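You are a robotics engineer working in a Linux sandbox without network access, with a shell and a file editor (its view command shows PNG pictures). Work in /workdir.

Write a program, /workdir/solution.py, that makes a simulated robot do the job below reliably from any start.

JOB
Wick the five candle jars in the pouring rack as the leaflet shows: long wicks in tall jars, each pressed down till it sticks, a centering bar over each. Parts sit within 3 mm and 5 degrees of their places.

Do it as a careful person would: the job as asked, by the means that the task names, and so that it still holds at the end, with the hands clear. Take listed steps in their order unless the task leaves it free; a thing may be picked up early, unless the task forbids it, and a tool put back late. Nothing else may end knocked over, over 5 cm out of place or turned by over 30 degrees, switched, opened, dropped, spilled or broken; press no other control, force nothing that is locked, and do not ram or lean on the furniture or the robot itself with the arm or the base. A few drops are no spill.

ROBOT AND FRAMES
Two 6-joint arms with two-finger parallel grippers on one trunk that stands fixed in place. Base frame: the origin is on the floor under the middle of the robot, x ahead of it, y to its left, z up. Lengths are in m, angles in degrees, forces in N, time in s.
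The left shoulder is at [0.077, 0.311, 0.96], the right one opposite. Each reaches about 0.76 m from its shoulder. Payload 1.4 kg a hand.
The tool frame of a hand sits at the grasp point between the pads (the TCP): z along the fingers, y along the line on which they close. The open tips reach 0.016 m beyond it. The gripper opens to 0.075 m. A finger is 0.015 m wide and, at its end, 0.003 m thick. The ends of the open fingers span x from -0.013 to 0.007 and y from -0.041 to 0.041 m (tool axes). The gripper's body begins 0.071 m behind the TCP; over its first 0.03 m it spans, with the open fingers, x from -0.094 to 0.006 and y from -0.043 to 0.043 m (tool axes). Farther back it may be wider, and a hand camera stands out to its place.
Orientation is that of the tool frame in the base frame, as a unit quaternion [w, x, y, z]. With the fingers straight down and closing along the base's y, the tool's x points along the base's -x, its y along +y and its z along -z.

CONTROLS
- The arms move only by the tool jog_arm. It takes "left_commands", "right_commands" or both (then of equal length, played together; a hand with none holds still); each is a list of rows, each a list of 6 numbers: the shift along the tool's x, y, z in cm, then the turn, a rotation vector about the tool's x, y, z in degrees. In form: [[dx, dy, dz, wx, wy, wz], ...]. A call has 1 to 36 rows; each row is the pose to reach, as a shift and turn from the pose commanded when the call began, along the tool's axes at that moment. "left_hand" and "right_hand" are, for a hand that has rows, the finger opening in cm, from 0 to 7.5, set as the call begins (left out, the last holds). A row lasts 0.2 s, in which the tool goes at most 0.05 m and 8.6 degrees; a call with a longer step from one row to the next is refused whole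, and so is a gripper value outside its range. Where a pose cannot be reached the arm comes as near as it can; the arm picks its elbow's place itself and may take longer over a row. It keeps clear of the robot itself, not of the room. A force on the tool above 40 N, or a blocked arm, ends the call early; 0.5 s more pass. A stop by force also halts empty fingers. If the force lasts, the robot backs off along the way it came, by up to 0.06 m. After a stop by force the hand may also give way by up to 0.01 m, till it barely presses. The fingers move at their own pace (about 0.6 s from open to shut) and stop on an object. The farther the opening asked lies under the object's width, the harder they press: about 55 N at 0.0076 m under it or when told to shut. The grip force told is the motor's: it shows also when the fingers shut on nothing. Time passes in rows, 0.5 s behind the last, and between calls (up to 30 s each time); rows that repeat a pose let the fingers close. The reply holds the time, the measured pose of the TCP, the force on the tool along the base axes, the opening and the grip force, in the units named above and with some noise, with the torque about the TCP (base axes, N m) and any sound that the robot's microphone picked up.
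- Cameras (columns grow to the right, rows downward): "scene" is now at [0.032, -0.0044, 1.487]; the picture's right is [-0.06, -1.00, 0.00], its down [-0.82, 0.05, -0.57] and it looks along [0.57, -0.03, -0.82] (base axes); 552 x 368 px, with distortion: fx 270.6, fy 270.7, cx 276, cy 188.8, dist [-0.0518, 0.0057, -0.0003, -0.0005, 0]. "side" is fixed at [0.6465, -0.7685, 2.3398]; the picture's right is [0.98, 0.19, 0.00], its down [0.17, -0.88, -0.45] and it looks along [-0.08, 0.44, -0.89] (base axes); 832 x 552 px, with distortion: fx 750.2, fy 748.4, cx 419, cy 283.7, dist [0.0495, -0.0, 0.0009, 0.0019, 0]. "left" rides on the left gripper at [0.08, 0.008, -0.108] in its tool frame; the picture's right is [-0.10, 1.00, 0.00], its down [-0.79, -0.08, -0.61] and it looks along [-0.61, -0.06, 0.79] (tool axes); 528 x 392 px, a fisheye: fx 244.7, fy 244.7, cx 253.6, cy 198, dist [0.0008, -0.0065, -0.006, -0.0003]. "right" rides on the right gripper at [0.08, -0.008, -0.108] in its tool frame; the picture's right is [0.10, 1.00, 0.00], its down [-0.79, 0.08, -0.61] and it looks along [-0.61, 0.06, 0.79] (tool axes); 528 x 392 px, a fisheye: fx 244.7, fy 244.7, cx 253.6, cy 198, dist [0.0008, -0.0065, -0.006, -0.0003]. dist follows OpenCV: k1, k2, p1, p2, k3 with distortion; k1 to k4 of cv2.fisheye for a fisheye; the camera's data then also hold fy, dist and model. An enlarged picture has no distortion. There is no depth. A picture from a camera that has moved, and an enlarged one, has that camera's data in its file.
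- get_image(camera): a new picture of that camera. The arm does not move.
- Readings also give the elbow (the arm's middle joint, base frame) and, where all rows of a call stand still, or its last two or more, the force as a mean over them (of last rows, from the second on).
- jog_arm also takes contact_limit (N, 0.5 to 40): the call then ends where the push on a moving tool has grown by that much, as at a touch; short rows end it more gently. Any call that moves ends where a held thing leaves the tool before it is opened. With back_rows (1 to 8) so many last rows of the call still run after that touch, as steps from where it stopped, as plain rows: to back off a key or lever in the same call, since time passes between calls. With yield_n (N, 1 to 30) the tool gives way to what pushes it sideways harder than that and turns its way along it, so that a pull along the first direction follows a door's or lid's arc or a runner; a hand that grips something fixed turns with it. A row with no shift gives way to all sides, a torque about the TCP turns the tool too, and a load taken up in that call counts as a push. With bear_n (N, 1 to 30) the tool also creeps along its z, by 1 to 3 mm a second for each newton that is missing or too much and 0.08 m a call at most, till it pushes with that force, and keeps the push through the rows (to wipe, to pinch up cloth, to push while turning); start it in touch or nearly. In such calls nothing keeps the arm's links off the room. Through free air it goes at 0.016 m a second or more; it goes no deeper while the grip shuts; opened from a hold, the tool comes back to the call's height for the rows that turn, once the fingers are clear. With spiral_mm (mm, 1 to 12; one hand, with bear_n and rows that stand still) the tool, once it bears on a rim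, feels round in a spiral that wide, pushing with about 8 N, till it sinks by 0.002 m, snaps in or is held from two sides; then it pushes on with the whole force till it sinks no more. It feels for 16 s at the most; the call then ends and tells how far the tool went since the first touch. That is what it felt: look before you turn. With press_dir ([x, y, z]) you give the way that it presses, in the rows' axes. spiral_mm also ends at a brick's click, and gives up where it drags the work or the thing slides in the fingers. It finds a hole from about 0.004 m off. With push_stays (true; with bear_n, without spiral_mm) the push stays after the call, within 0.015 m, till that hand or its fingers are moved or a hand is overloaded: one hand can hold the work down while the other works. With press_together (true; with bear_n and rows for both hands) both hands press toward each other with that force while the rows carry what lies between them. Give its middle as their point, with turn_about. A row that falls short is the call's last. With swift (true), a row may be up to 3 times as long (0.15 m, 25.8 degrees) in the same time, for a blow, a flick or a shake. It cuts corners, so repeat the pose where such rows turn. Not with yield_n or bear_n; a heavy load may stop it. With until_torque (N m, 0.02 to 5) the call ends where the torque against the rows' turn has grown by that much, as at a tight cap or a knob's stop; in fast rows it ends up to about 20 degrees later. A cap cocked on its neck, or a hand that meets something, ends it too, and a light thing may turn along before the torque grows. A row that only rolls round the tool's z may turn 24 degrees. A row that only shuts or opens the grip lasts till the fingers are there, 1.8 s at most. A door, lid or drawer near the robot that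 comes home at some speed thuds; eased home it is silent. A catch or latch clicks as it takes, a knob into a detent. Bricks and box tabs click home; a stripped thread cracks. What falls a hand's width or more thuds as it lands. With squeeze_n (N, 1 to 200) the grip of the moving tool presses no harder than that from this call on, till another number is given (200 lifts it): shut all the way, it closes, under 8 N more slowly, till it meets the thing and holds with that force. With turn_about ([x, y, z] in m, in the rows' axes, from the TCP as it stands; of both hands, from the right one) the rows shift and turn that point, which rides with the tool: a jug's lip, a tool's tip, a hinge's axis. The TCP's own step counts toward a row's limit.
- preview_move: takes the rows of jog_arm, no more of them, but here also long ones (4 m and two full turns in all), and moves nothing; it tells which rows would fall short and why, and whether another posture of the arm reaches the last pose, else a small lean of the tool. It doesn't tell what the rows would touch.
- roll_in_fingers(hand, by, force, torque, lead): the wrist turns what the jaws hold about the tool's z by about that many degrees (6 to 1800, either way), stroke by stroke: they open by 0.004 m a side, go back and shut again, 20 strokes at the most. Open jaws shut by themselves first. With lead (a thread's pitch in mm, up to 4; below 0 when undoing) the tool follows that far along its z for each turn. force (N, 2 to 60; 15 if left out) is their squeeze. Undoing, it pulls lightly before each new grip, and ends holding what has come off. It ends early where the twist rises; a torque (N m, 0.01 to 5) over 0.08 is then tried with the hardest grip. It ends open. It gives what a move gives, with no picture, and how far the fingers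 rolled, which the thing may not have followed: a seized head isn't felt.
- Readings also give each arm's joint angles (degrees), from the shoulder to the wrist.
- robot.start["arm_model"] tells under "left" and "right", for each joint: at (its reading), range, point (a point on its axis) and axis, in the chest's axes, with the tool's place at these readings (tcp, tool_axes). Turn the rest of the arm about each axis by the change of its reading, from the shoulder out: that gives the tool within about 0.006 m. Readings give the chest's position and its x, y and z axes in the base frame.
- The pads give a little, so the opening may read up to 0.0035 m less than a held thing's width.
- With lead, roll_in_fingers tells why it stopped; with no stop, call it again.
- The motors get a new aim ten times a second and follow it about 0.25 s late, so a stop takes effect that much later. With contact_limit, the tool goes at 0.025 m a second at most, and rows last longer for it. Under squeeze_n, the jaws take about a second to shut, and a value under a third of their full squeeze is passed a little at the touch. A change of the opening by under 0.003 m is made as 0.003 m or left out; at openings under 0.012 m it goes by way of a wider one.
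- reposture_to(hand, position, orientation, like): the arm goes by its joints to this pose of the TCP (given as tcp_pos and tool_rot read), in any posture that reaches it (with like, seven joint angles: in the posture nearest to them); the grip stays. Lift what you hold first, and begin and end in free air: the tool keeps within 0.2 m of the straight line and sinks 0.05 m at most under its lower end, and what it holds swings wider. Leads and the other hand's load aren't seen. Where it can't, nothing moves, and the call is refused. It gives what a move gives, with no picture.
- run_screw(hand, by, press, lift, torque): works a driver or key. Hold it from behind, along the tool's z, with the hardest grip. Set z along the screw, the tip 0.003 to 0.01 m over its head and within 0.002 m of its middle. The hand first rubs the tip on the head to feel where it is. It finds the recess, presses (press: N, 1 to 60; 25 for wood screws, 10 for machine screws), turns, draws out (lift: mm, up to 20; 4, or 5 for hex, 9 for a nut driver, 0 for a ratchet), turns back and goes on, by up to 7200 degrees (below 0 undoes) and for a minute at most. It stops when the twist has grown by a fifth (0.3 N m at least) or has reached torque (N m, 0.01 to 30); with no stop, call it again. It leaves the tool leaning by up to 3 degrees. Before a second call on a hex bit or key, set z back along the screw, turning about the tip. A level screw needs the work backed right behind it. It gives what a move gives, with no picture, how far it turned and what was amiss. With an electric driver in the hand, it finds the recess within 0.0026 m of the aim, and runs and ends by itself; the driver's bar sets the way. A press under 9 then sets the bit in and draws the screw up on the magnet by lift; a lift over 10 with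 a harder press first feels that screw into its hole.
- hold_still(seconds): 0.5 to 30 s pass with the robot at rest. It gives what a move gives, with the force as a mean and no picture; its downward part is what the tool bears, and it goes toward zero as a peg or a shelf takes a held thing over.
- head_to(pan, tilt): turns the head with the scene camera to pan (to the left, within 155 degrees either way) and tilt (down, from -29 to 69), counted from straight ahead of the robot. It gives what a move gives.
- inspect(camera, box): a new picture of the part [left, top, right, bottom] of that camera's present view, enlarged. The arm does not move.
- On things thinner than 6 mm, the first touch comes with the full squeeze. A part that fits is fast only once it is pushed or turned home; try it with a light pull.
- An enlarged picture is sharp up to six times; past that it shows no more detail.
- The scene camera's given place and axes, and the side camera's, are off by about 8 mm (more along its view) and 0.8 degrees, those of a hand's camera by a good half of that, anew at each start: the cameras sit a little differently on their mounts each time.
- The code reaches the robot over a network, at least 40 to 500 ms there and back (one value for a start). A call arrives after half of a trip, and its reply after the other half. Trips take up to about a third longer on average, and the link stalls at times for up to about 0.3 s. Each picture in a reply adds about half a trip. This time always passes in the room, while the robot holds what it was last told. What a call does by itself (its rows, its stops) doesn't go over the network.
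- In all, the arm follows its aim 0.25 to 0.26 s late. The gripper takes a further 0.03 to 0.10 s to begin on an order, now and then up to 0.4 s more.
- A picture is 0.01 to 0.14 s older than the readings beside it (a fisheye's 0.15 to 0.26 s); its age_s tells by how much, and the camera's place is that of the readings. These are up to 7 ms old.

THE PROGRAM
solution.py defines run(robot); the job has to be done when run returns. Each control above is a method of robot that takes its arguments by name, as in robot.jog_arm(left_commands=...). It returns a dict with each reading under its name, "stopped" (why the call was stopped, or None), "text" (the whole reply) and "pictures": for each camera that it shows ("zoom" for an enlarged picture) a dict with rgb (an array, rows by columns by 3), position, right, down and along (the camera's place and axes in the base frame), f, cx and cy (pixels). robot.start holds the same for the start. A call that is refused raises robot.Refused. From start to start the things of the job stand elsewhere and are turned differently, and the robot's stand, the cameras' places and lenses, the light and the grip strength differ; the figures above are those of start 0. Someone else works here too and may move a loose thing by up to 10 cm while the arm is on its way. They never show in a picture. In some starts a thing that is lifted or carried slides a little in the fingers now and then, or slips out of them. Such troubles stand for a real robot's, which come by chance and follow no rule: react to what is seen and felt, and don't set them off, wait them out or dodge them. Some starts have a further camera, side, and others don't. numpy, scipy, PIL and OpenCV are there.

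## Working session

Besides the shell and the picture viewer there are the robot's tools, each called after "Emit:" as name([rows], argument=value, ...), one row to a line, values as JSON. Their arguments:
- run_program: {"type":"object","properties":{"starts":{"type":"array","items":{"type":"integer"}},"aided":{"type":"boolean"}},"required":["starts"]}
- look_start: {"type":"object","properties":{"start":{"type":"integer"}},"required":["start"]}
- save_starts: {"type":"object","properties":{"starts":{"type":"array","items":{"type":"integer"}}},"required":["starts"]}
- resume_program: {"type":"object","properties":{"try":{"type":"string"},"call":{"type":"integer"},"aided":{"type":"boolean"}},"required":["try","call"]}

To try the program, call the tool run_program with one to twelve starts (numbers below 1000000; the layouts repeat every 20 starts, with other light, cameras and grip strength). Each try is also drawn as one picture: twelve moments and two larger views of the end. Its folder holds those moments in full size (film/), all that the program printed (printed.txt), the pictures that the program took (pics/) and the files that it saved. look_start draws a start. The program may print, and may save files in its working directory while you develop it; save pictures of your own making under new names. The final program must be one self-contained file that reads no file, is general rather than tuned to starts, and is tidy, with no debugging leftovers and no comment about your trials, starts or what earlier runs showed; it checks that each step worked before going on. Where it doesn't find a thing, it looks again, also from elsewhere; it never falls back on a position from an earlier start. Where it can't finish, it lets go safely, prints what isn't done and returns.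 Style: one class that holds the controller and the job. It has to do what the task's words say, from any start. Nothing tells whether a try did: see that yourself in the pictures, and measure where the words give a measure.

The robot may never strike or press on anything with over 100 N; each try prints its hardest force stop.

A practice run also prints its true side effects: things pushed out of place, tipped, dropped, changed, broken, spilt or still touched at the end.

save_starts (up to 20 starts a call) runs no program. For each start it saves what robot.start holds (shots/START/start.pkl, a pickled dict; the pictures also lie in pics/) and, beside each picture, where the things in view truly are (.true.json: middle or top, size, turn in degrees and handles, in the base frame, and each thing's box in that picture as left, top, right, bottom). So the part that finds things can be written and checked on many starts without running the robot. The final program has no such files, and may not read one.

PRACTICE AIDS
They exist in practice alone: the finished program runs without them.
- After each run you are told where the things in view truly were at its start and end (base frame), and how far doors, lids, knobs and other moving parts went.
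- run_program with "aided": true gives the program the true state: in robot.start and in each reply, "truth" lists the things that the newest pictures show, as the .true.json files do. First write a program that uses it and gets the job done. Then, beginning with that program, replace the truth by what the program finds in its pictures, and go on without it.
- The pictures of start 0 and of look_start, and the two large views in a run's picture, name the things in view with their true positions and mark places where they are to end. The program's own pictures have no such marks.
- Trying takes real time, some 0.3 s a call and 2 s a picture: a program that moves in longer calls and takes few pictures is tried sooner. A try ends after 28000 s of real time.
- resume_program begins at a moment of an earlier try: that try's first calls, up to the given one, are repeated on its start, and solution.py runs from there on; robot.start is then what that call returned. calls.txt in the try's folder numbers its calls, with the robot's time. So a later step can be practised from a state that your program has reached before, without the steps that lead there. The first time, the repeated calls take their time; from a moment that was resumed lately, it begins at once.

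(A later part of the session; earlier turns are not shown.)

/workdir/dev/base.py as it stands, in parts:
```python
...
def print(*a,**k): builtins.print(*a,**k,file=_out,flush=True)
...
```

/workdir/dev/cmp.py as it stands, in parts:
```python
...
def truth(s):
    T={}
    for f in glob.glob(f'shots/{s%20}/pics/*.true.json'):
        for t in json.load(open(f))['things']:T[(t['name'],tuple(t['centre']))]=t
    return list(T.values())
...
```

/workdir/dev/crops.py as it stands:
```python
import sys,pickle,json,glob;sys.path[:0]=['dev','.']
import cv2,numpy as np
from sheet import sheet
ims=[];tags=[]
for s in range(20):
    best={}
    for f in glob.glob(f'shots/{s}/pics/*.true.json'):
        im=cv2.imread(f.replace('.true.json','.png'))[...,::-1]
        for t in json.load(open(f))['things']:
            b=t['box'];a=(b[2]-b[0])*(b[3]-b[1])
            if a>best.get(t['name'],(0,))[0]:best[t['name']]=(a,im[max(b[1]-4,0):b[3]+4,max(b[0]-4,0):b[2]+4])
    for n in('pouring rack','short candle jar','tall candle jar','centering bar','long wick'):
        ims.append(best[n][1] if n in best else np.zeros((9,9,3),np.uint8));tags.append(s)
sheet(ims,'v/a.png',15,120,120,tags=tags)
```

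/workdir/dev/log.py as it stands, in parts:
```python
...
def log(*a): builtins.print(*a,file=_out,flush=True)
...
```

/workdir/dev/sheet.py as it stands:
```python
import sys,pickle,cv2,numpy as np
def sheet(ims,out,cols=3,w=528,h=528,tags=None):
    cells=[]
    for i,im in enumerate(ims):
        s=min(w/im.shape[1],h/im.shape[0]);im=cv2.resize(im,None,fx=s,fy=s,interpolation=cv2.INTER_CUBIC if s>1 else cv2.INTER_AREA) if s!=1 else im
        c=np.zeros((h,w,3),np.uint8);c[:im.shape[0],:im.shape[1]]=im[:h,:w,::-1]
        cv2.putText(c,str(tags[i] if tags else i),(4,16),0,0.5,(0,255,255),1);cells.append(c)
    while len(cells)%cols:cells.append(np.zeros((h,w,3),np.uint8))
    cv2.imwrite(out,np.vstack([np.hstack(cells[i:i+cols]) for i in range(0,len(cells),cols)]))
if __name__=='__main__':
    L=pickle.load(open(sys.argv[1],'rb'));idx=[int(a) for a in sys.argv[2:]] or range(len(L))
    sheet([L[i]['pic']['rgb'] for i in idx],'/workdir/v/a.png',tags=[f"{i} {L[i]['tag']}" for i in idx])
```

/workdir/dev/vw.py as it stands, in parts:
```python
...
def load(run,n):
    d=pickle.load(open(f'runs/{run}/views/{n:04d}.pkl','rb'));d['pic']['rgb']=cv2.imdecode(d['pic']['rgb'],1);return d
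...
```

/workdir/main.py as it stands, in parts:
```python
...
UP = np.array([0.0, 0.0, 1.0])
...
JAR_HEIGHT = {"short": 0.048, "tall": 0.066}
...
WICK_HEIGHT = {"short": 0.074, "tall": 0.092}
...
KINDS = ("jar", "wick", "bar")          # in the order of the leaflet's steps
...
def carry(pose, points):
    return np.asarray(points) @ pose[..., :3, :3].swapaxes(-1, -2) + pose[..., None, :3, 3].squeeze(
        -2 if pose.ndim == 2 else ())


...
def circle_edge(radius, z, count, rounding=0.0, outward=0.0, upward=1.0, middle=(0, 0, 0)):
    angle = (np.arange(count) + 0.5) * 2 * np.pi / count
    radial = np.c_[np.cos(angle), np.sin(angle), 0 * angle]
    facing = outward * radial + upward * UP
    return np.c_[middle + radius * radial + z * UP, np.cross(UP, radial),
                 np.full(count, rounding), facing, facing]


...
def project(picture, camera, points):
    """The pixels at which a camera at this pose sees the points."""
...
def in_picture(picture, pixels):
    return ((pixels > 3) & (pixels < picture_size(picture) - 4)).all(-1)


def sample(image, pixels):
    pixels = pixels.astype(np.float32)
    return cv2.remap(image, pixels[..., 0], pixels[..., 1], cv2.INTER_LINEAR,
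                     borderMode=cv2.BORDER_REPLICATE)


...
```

View /workdir/v/a.png

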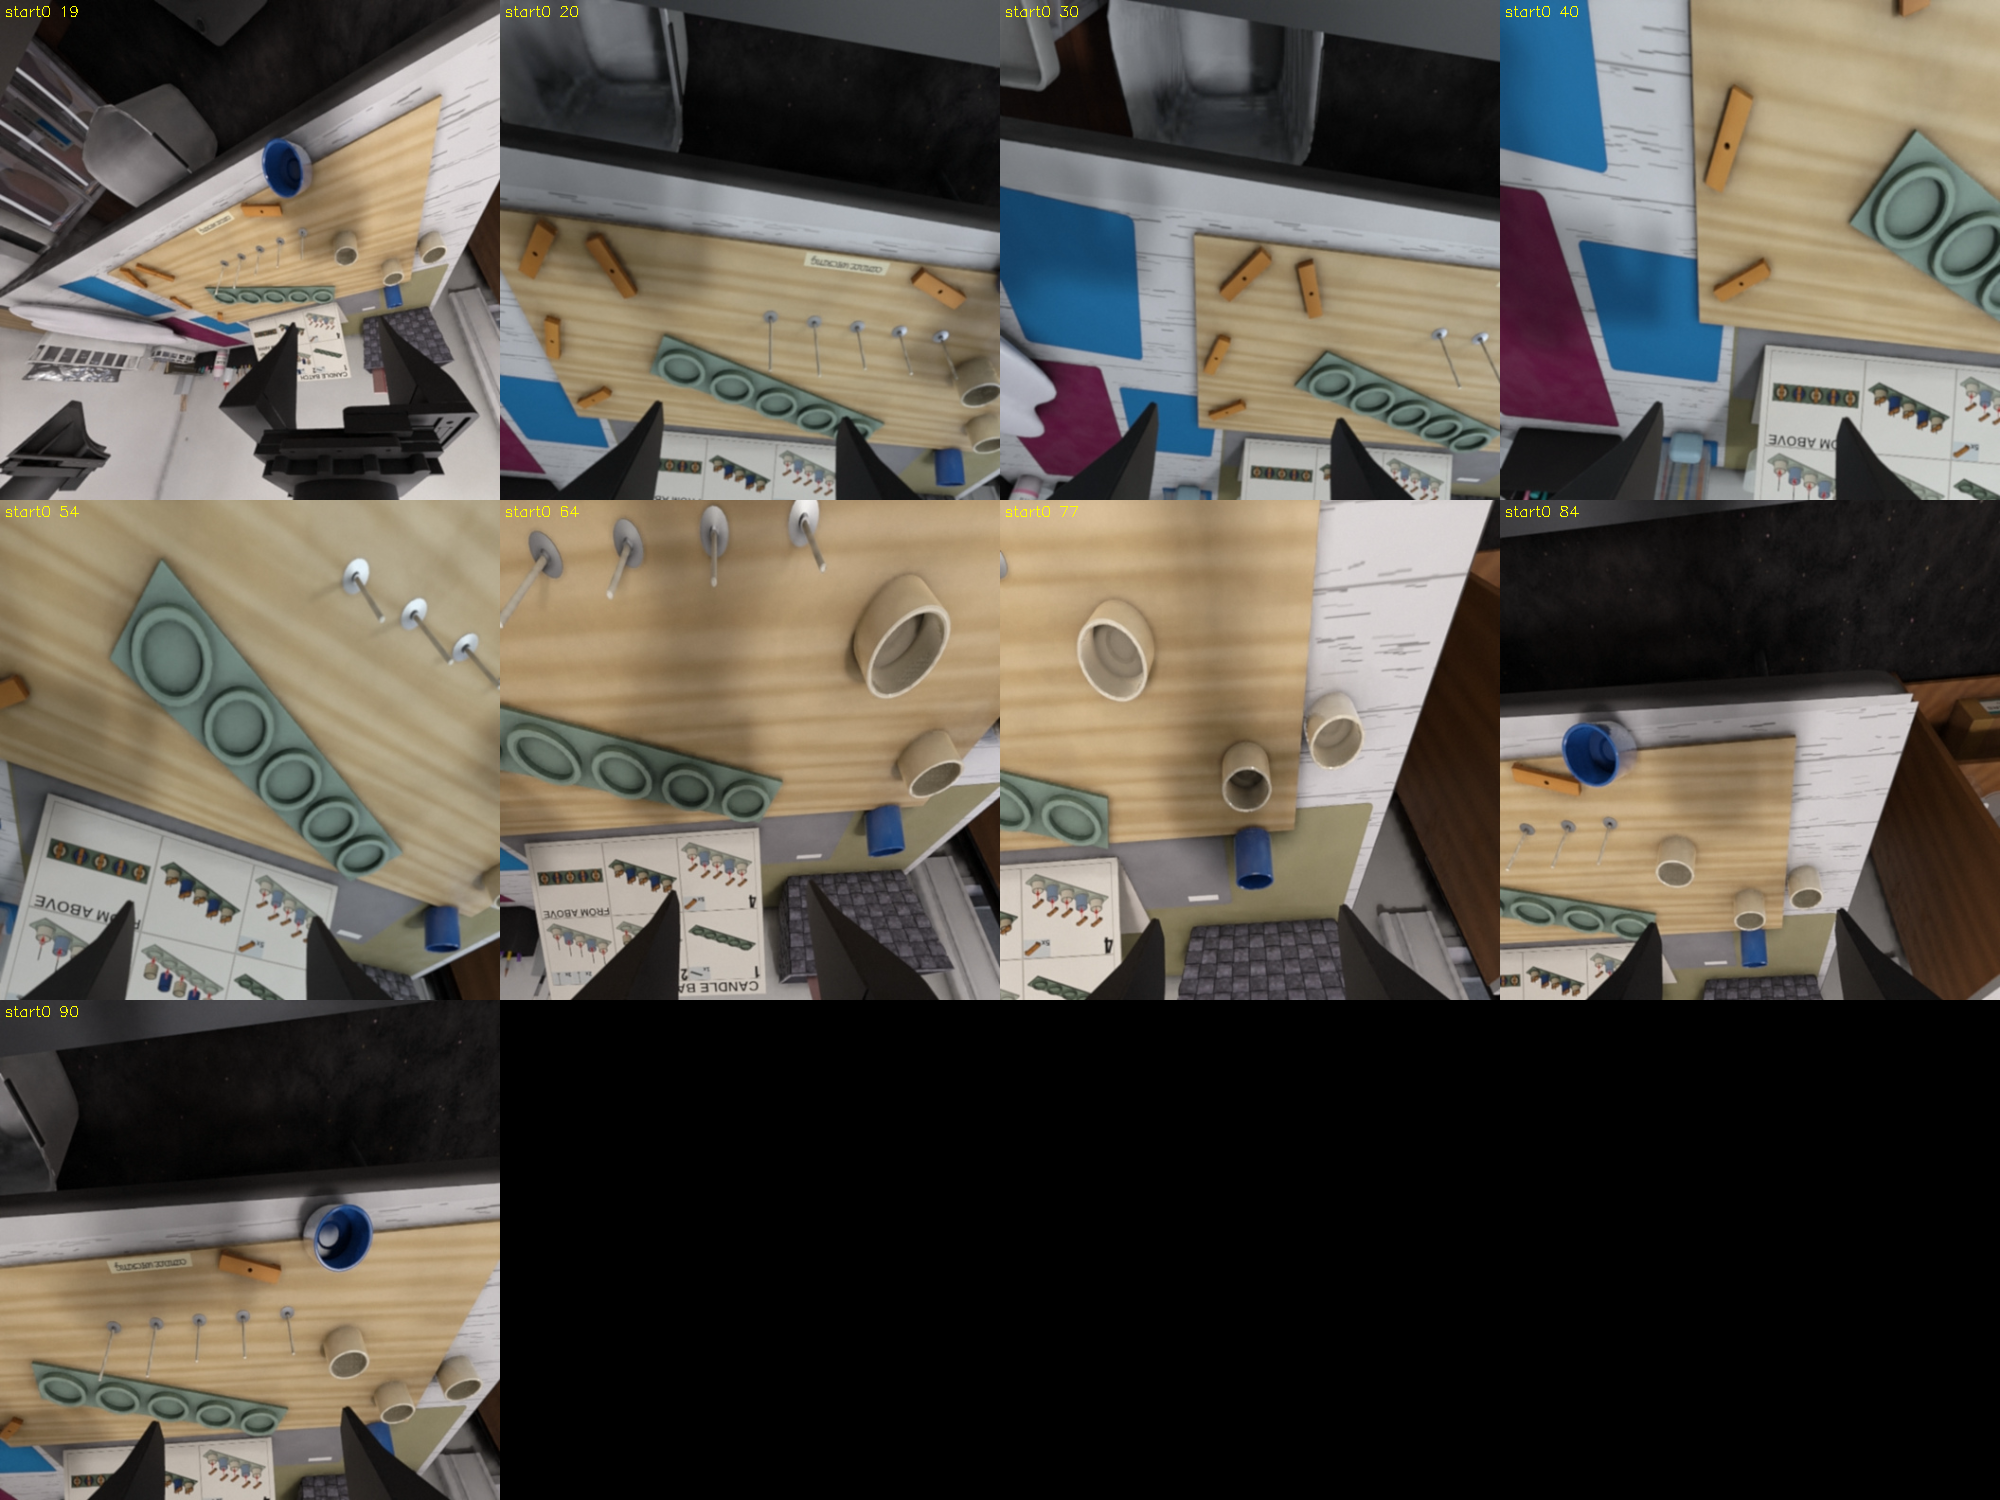

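```bash
cd /workdir && export OMP_NUM_THREADS=1; sed -i "s/b=t\['box'\];/b=t.get('box') or [0,0,0,0];/" dev/crops.py && python3 dev/crops.py && cp v/a.png v/b.png
```

```text
(no output)
```

View /workdir/v/b.png

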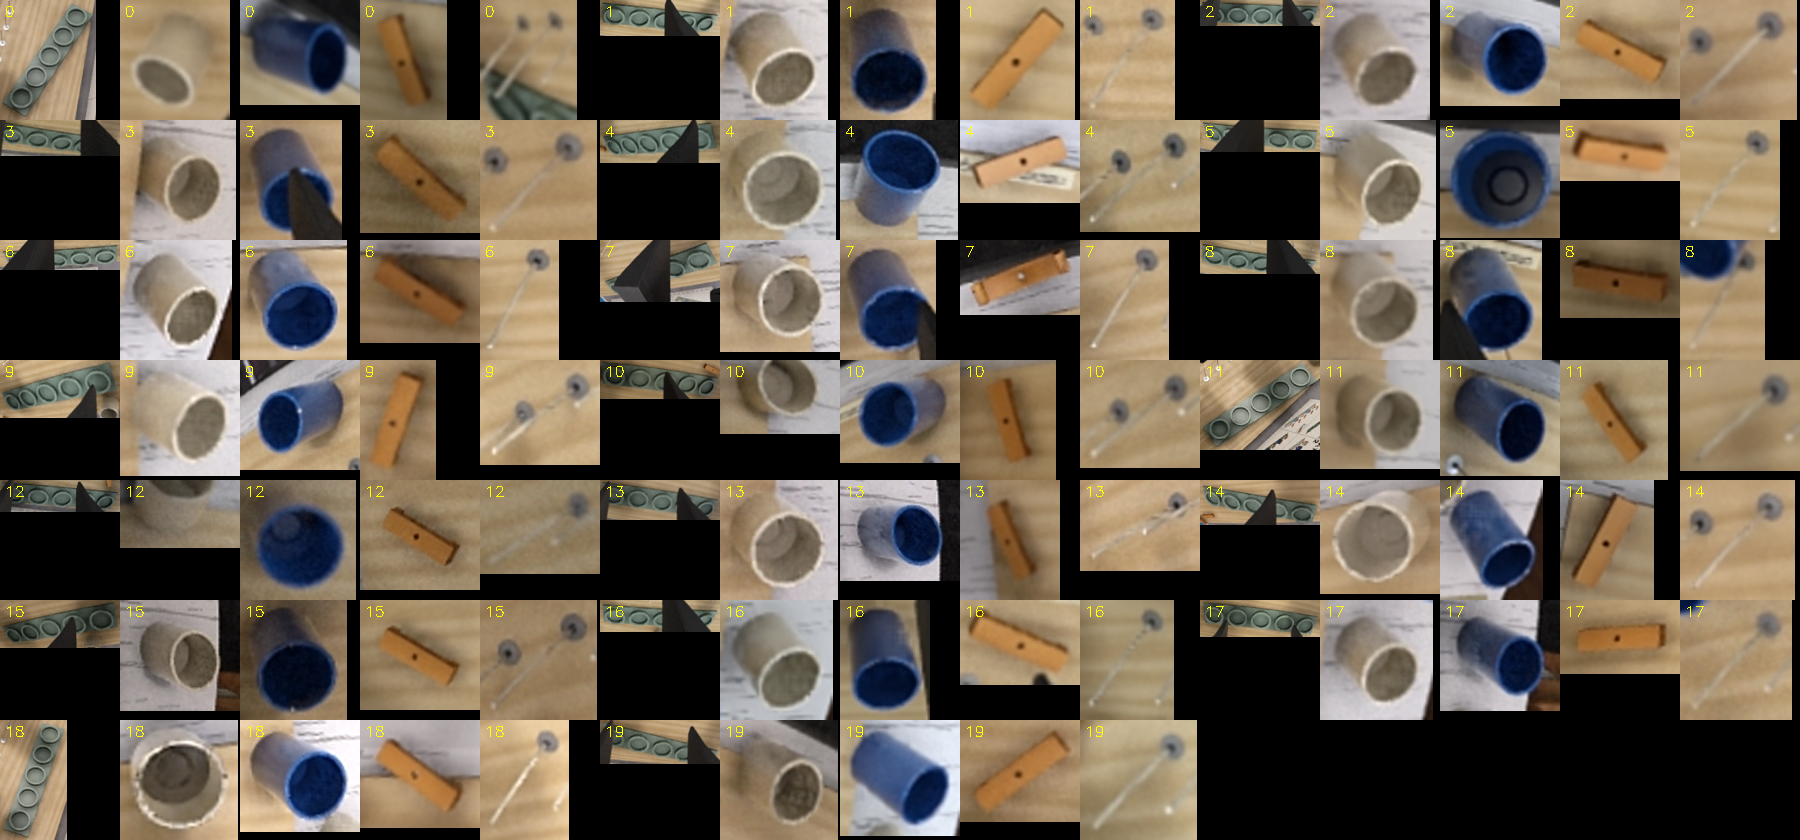

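```bash
cd /workdir && export OMP_NUM_THREADS=1; cat > dev/t11.py <<'EOF'
from vw import *
import glob,cmp
def swatch(p):
    if p.kind=='jar':return np.vstack([circle_edge(.018,z,8)[:,:3] for z in np.linspace(.005,p.height-.005,4)])
    if p.kind=='wick':return circle_edge(.0062,.001,12)[:,:3]
    return np.array([(x,y,.009) for x in np.linspace(-.028,.028,8) for y in(-.004,.004)])
for run in sys.argv[1:]:
    T=cmp.truth(int(run.split('start')[1]));S={}
    for f in sorted(glob.glob(f'runs/{run}/views/*.pkl')):
        n=int(f[-8:-4])
        if n<20:continue
        d=load(run,n);img=np.log(d['pic']['rgb'].astype(np.float32)+20)
        for k,sz,fit in d['fits']:
            if k not in KINDS or fit.quality<.5:continue
            p=_c=SimpleNamespace(kind=k,height={'jar':JAR_HEIGHT,'wick':WICK_HEIGHT}.get(k,{None:.013})[sz])
            c=carry(fit.pose,UP*p.height/2);t=min(T,key=lambda t:np.linalg.norm(c-t['centre']));ok=k in t['name'] and np.linalg.norm(c-t['centre'])<.022
            px=project(d['pic'],fit.camera,carry(fit.pose,swatch(p)))
            if not in_picture(d['pic'],px).all():continue
            v=sample(img,px[None])[0];ch=np.c_[v[:,0]-v[:,2],v[:,1]-(v[:,0]+v[:,2])/2];m=np.median(ch,0)
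            S.setdefault((ok,k,sz if k=='jar' else ''),[]).append([*m,np.median(np.abs(ch-m).sum(1))])
    print(run)
    for k in sorted(S):a=np.array(S[k]);print('  ',k,len(a),a.min(0),np.median(a,0),a.max(0))
EOF
python3 dev/t11.py 012_start{0,4,7,16,17}
```

```text
012_start0
   (False, 'jar', 'short') 4 [-0. -0.  0.] [-0.  0.  0.] [0. 0. 0.]
   (False, 'jar', 'tall') 8 [-0. -0.  0.] [0.1 0.  0. ] [0.4 0.1 0.1]
   (False, 'wick', '') 1 [-0. -0.  0.] [-0. -0.  0.] [-0. -0.  0.]
   (np.True_, 'bar', '') 6 [0.8 0.1 0. ] [0.9 0.1 0. ] [0.9 0.1 0. ]
   (np.True_, 'jar', 'short') 8 [0.2 0.  0. ] [0.3 0.  0. ] [0.3 0.  0.1]
   (np.True_, 'jar', 'tall') 4 [-0.8 -0.1  0.1] [-0.8 -0.   0.1] [-0.6 -0.   0.3]
   (np.True_, 'wick', '') 23 [-0.1 -0.   0. ] [ 0. -0.  0.] [0.1 0.  0. ]
012_start4
   (np.False_, 'bar', '') 3 [ 0. -0.  0.] [0.1 0.1 0.1] [0.1 0.1 0.1]
   (False, 'jar', 'short') 2 [-0. -0.  0.] [-0. -0.  0.] [-0. -0.  0.]
   (False, 'jar', 'tall') 8 [-1.2 -0.   0. ] [0. 0. 0.] [0.3 0.3 0.1]
   (np.True_, 'bar', '') 11 [0.6 0.  0. ] [0.8 0.1 0. ] [1.1 0.2 0.2]
   (np.True_, 'jar', 'short') 6 [0.2 0.  0. ] [0.2 0.  0. ] [0.2 0.1 0.1]
   (np.True_, 'jar', 'tall') 1 [-0.9 -0.   0.3] [-0.9 -0.   0.3] [-0.9 -0.   0.3]
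   (np.True_, 'wick', '') 9 [-0.1 -0.   0. ] [-0.  0.  0.] [0. 0. 0.]
012_start7
   (False, 'jar', 'short') 6 [ 0. -0.  0.] [ 0.1 -0.   0. ] [0.1 0.  0. ]
   (False, 'jar', 'tall') 9 [-1.2 -0.   0. ] [ 0.1 -0.   0. ] [0.3 0.3 0. ]
   (np.True_, 'bar', '') 12 [0.8 0.1 0. ] [0.8 0.1 0. ] [0.9 0.1 0.1]
   (np.True_, 'jar', 'short') 9 [0.2 0.  0. ] [0.2 0.  0. ] [0.3 0.  0.1]
   (np.True_, 'jar', 'tall') 6 [-0.6 -0.1  0.1] [-0.6 -0.1  0.2] [-0.3 -0.1  0.4]
   (np.True_, 'wick', '') 25 [-0.1 -0.   0. ] [-0. -0.  0.] [0. 0. 0.]
012_start16
   (np.False_, 'bar', '') 1 [ 0. -0.  0.] [ 0. -0.  0.] [ 0. -0.  0.]
   (False, 'jar', 'short') 5 [-0. -0.  0.] [0. 0. 0.] [0.1 0.  0. ]
   (False, 'jar', 'tall') 5 [-1.2 -0.   0. ] [0. 0. 0.] [0.4 0.3 0.1]
   (np.True_, 'bar', '') 8 [0.9 0.1 0. ] [0.9 0.1 0. ] [1.  0.1 0. ]
   (np.True_, 'jar', 'short') 8 [0.2 0.  0. ] [0.2 0.  0. ] [0.2 0.  0.1]
   (np.True_, 'jar', 'tall') 2 [-0.7 -0.1  0.3] [-0.6 -0.1  0.4] [-0.5 -0.1  0.4]
   (np.True_, 'wick', '') 16 [-0. -0.  0.] [-0.  0.  0.] [0. 0. 0.]
012_start17
   (False, 'jar', 'short') 2 [0.1 0.  0. ] [0.1 0.  0. ] [0.1 0.  0. ]
   (False, 'jar', 'tall') 2 [-0.3 -0.   0. ] [-0.1 -0.   0.2] [ 0.1 -0.   0.3]
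   (np.True_, 'bar', '') 15 [0.3 0.  0. ] [0.9 0.1 0. ] [1.  0.1 0.3]
   (np.True_, 'jar', 'short') 7 [0.2 0.  0. ] [0.2 0.  0.1] [0.3 0.  0.1]
   (np.True_, 'jar', 'tall') 1 [-0.4 -0.1  0.2] [-0.4 -0.1  0.2] [-0.4 -0.1  0.2]
   (np.True_, 'wick', '') 13 [-0. -0.  0.] [ 0.1 -0.   0. ] [0.1 0.  0.1]
```

```bash
cd /workdir && export OMP_NUM_THREADS=1; cat > dev/t12.py <<'EOF'
import cv2,glob,numpy as np
np.set_printoptions(precision=2,suppress=True,linewidth=200)
out=[]
for s in range(20):
    for h in('left','right'):
        im=np.log(cv2.GaussianBlur(cv2.imread(glob.glob(f'shots/{s}/pics/*_{h}.png')[0])[...,::-1].astype(np.float32),(0,0),1)+20)
        w=im[...,0]-im[...,2];g=im[...,1]-(im[...,0]+im[...,2])/2;L=im.mean(2)
        b=(w>.28)&(w<.75)&(L>4.4)&(g>0.02);t=(np.abs(w)<.2)&(L>4.8)&(np.abs(g)<.06);r=(g>.1)&(w<.15)&(w>-.3)
        out.append([s,np.median(w[b]),np.median(w[t]),np.median(w[r]) if r.sum()>200 else np.nan,np.median(L[b])])
o=np.array(out);print(o[:,1:].T);print(np.nanmin(o,0),np.nanmax(o,0))
EOF
python3 dev/t12.py; sed -n 1,200p runs/012_start10/out.txt | grep -v "^  File\|\^\^" | sed -n 40,75p
```

```text
[[ 0.38  0.33  0.39  0.36  0.38  0.34  0.42  0.37  0.35  0.32  0.38  0.37  0.37  0.41  0.36  0.34  0.4   0.35  0.37  0.37  0.37  0.44  0.37  0.32  0.34  0.34  0.37  0.35  0.39  0.33  0.41  0.36
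   0.34  0.37  0.37  0.41  0.37  0.39  0.32  0.4 ]
 [ 0.05 -0.04  0.05  0.02  0.04 -0.02  0.07  0.02 -0.   -0.05  0.04  0.05  0.02  0.05  0.02 -0.01  0.03 -0.    0.02  0.02  0.02  0.11  0.03 -0.06 -0.01 -0.01  0.04  0.02  0.04 -0.01  0.06  0.01
  -0.02  0.    0.02  0.06  0.03  0.04 -0.04  0.06]
 [ 0.01 -0.09 -0.   -0.03 -0.01 -0.07  0.03 -0.01 -0.06 -0.1  -0.01  0.   -0.01  0.02  0.02 -0.05 -0.01 -0.05 -0.04 -0.04 -0.03  0.06 -0.03 -0.1  -0.06 -0.05 -0.03 -0.03 -0.   -0.07  0.01 -0.04
  -0.07 -0.04 -0.03  0.01 -0.01 -0.   -0.09  0.02]
 [ 5.1   4.99  5.13  5.14  5.06  5.11  5.06  5.01  5.05  5.12  5.13  5.19  5.15  5.11  5.12  5.04  5.03  5.03  5.13  5.07  5.    4.94  5.01  5.05  4.92  5.01  5.1   5.05  5.12  5.01  4.92  5.11
   4.97  5.05  5.11  5.11  5.3   5.14  5.16  5.05]]
[ 0.    0.32 -0.06 -0.1   4.92] [19.    0.44  0.11  0.06  5.3 ]
      rack: True q0.70/s2/v1.00 q0.70/s0/v1.00 d (0.8 -1.4 0.0) (0.0 0.0 -0.2) now (421.1 -30.5 750.0) t0.1 y89.7
  travel right  [59s]
    jog right n31  t65 at (428.1 -144.3 989.5) lag (-0.5 -0.6 1.3) (0.1 -0.8 0.2) F (-1.3 -0.2 -1.5) w 0.0751 
    view 10 right f583 grain 0.018
      rack: True q0.72/s4/v0.59 q0.74/s1/v0.59 d (0.3 -2.0 -0.0) (0.0 0.0 -0.4) now (421.4 -32.5 750.0) t0.1 y89.3
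  travel right  [66s]
    jog right n3  t68 at (428.8 -145.5 1023.3) lag (0.3 -0.3 1.0) (0.1 -0.2 0.1) F (1.1 0.6 -0.4) w 0.0751 
    jog right n23  t73 at (383.3 -50.2 1021.3) lag (21.3 14.3 1.8) (3.7 -4.7 -0.4) F (-2.1 -1.5 -4.1) w 0.0751 
    jog right n6  t75 at (386.1 -43.2 933.2) lag (-27.0 -18.4 -1.8) (-2.8 4.5 0.3) F (-0.9 -1.4 -0.5) w 0.0751 
    view 11 right f324 grain 0.013
      rack: True q0.71/s5/v1.00 q0.72/s0/v1.00 d (-0.9 2.1 0.0) (-0.0 0.0 0.5) now (420.5 -30.5 750.0) t0.1 y89.8
  study_rack left 6 [73s]
  travel left  [73s]
    jog left n22  t81 at (377.5 185.7 945.1) lag (1.0 0.2 2.4) (0.1 0.0 0.3) F (0.7 0.0 0.8) w 0.0751 
    view 12 left f612 grain 0.025
      rack: True q0.74/s3/v1.00 q0.73/s1/v1.00 d (17.7 0.6 -0.0) (-0.0 0.0 -0.8) now (438.2 -29.9 750.0) t0.1 y89.1
  travel left  [81s]
  park right [81s]
Traceback (most recent call last):
<run_path>.Trouble: there is no free way for the right hand

left [ 0.12 -0.8  -0.15 -1.76  2.66 -1.05  2.2  -2.03  5.49  6.5 ] [-15.21  -5.11  -0.59] [ 0.04 -0.06 -0.01] [-0.   -0.04  0.  ] [ 3.01 -1.7  -6.37  0.1   0.7   0.08]
right [-0.39 -0.47  1.1   5.72  1.3   0.4   1.8  -2.15  4.36  6.08] [15.55  7.89 -6.01] [-0.34 -0.77 -0.04] [ 0.53 -0.07  0.23] [-1.92 -1.95  6.63 -0.61 -0.01 -0.19]
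rack (438.2 -29.9 750.0) t0.1 y89.1
```

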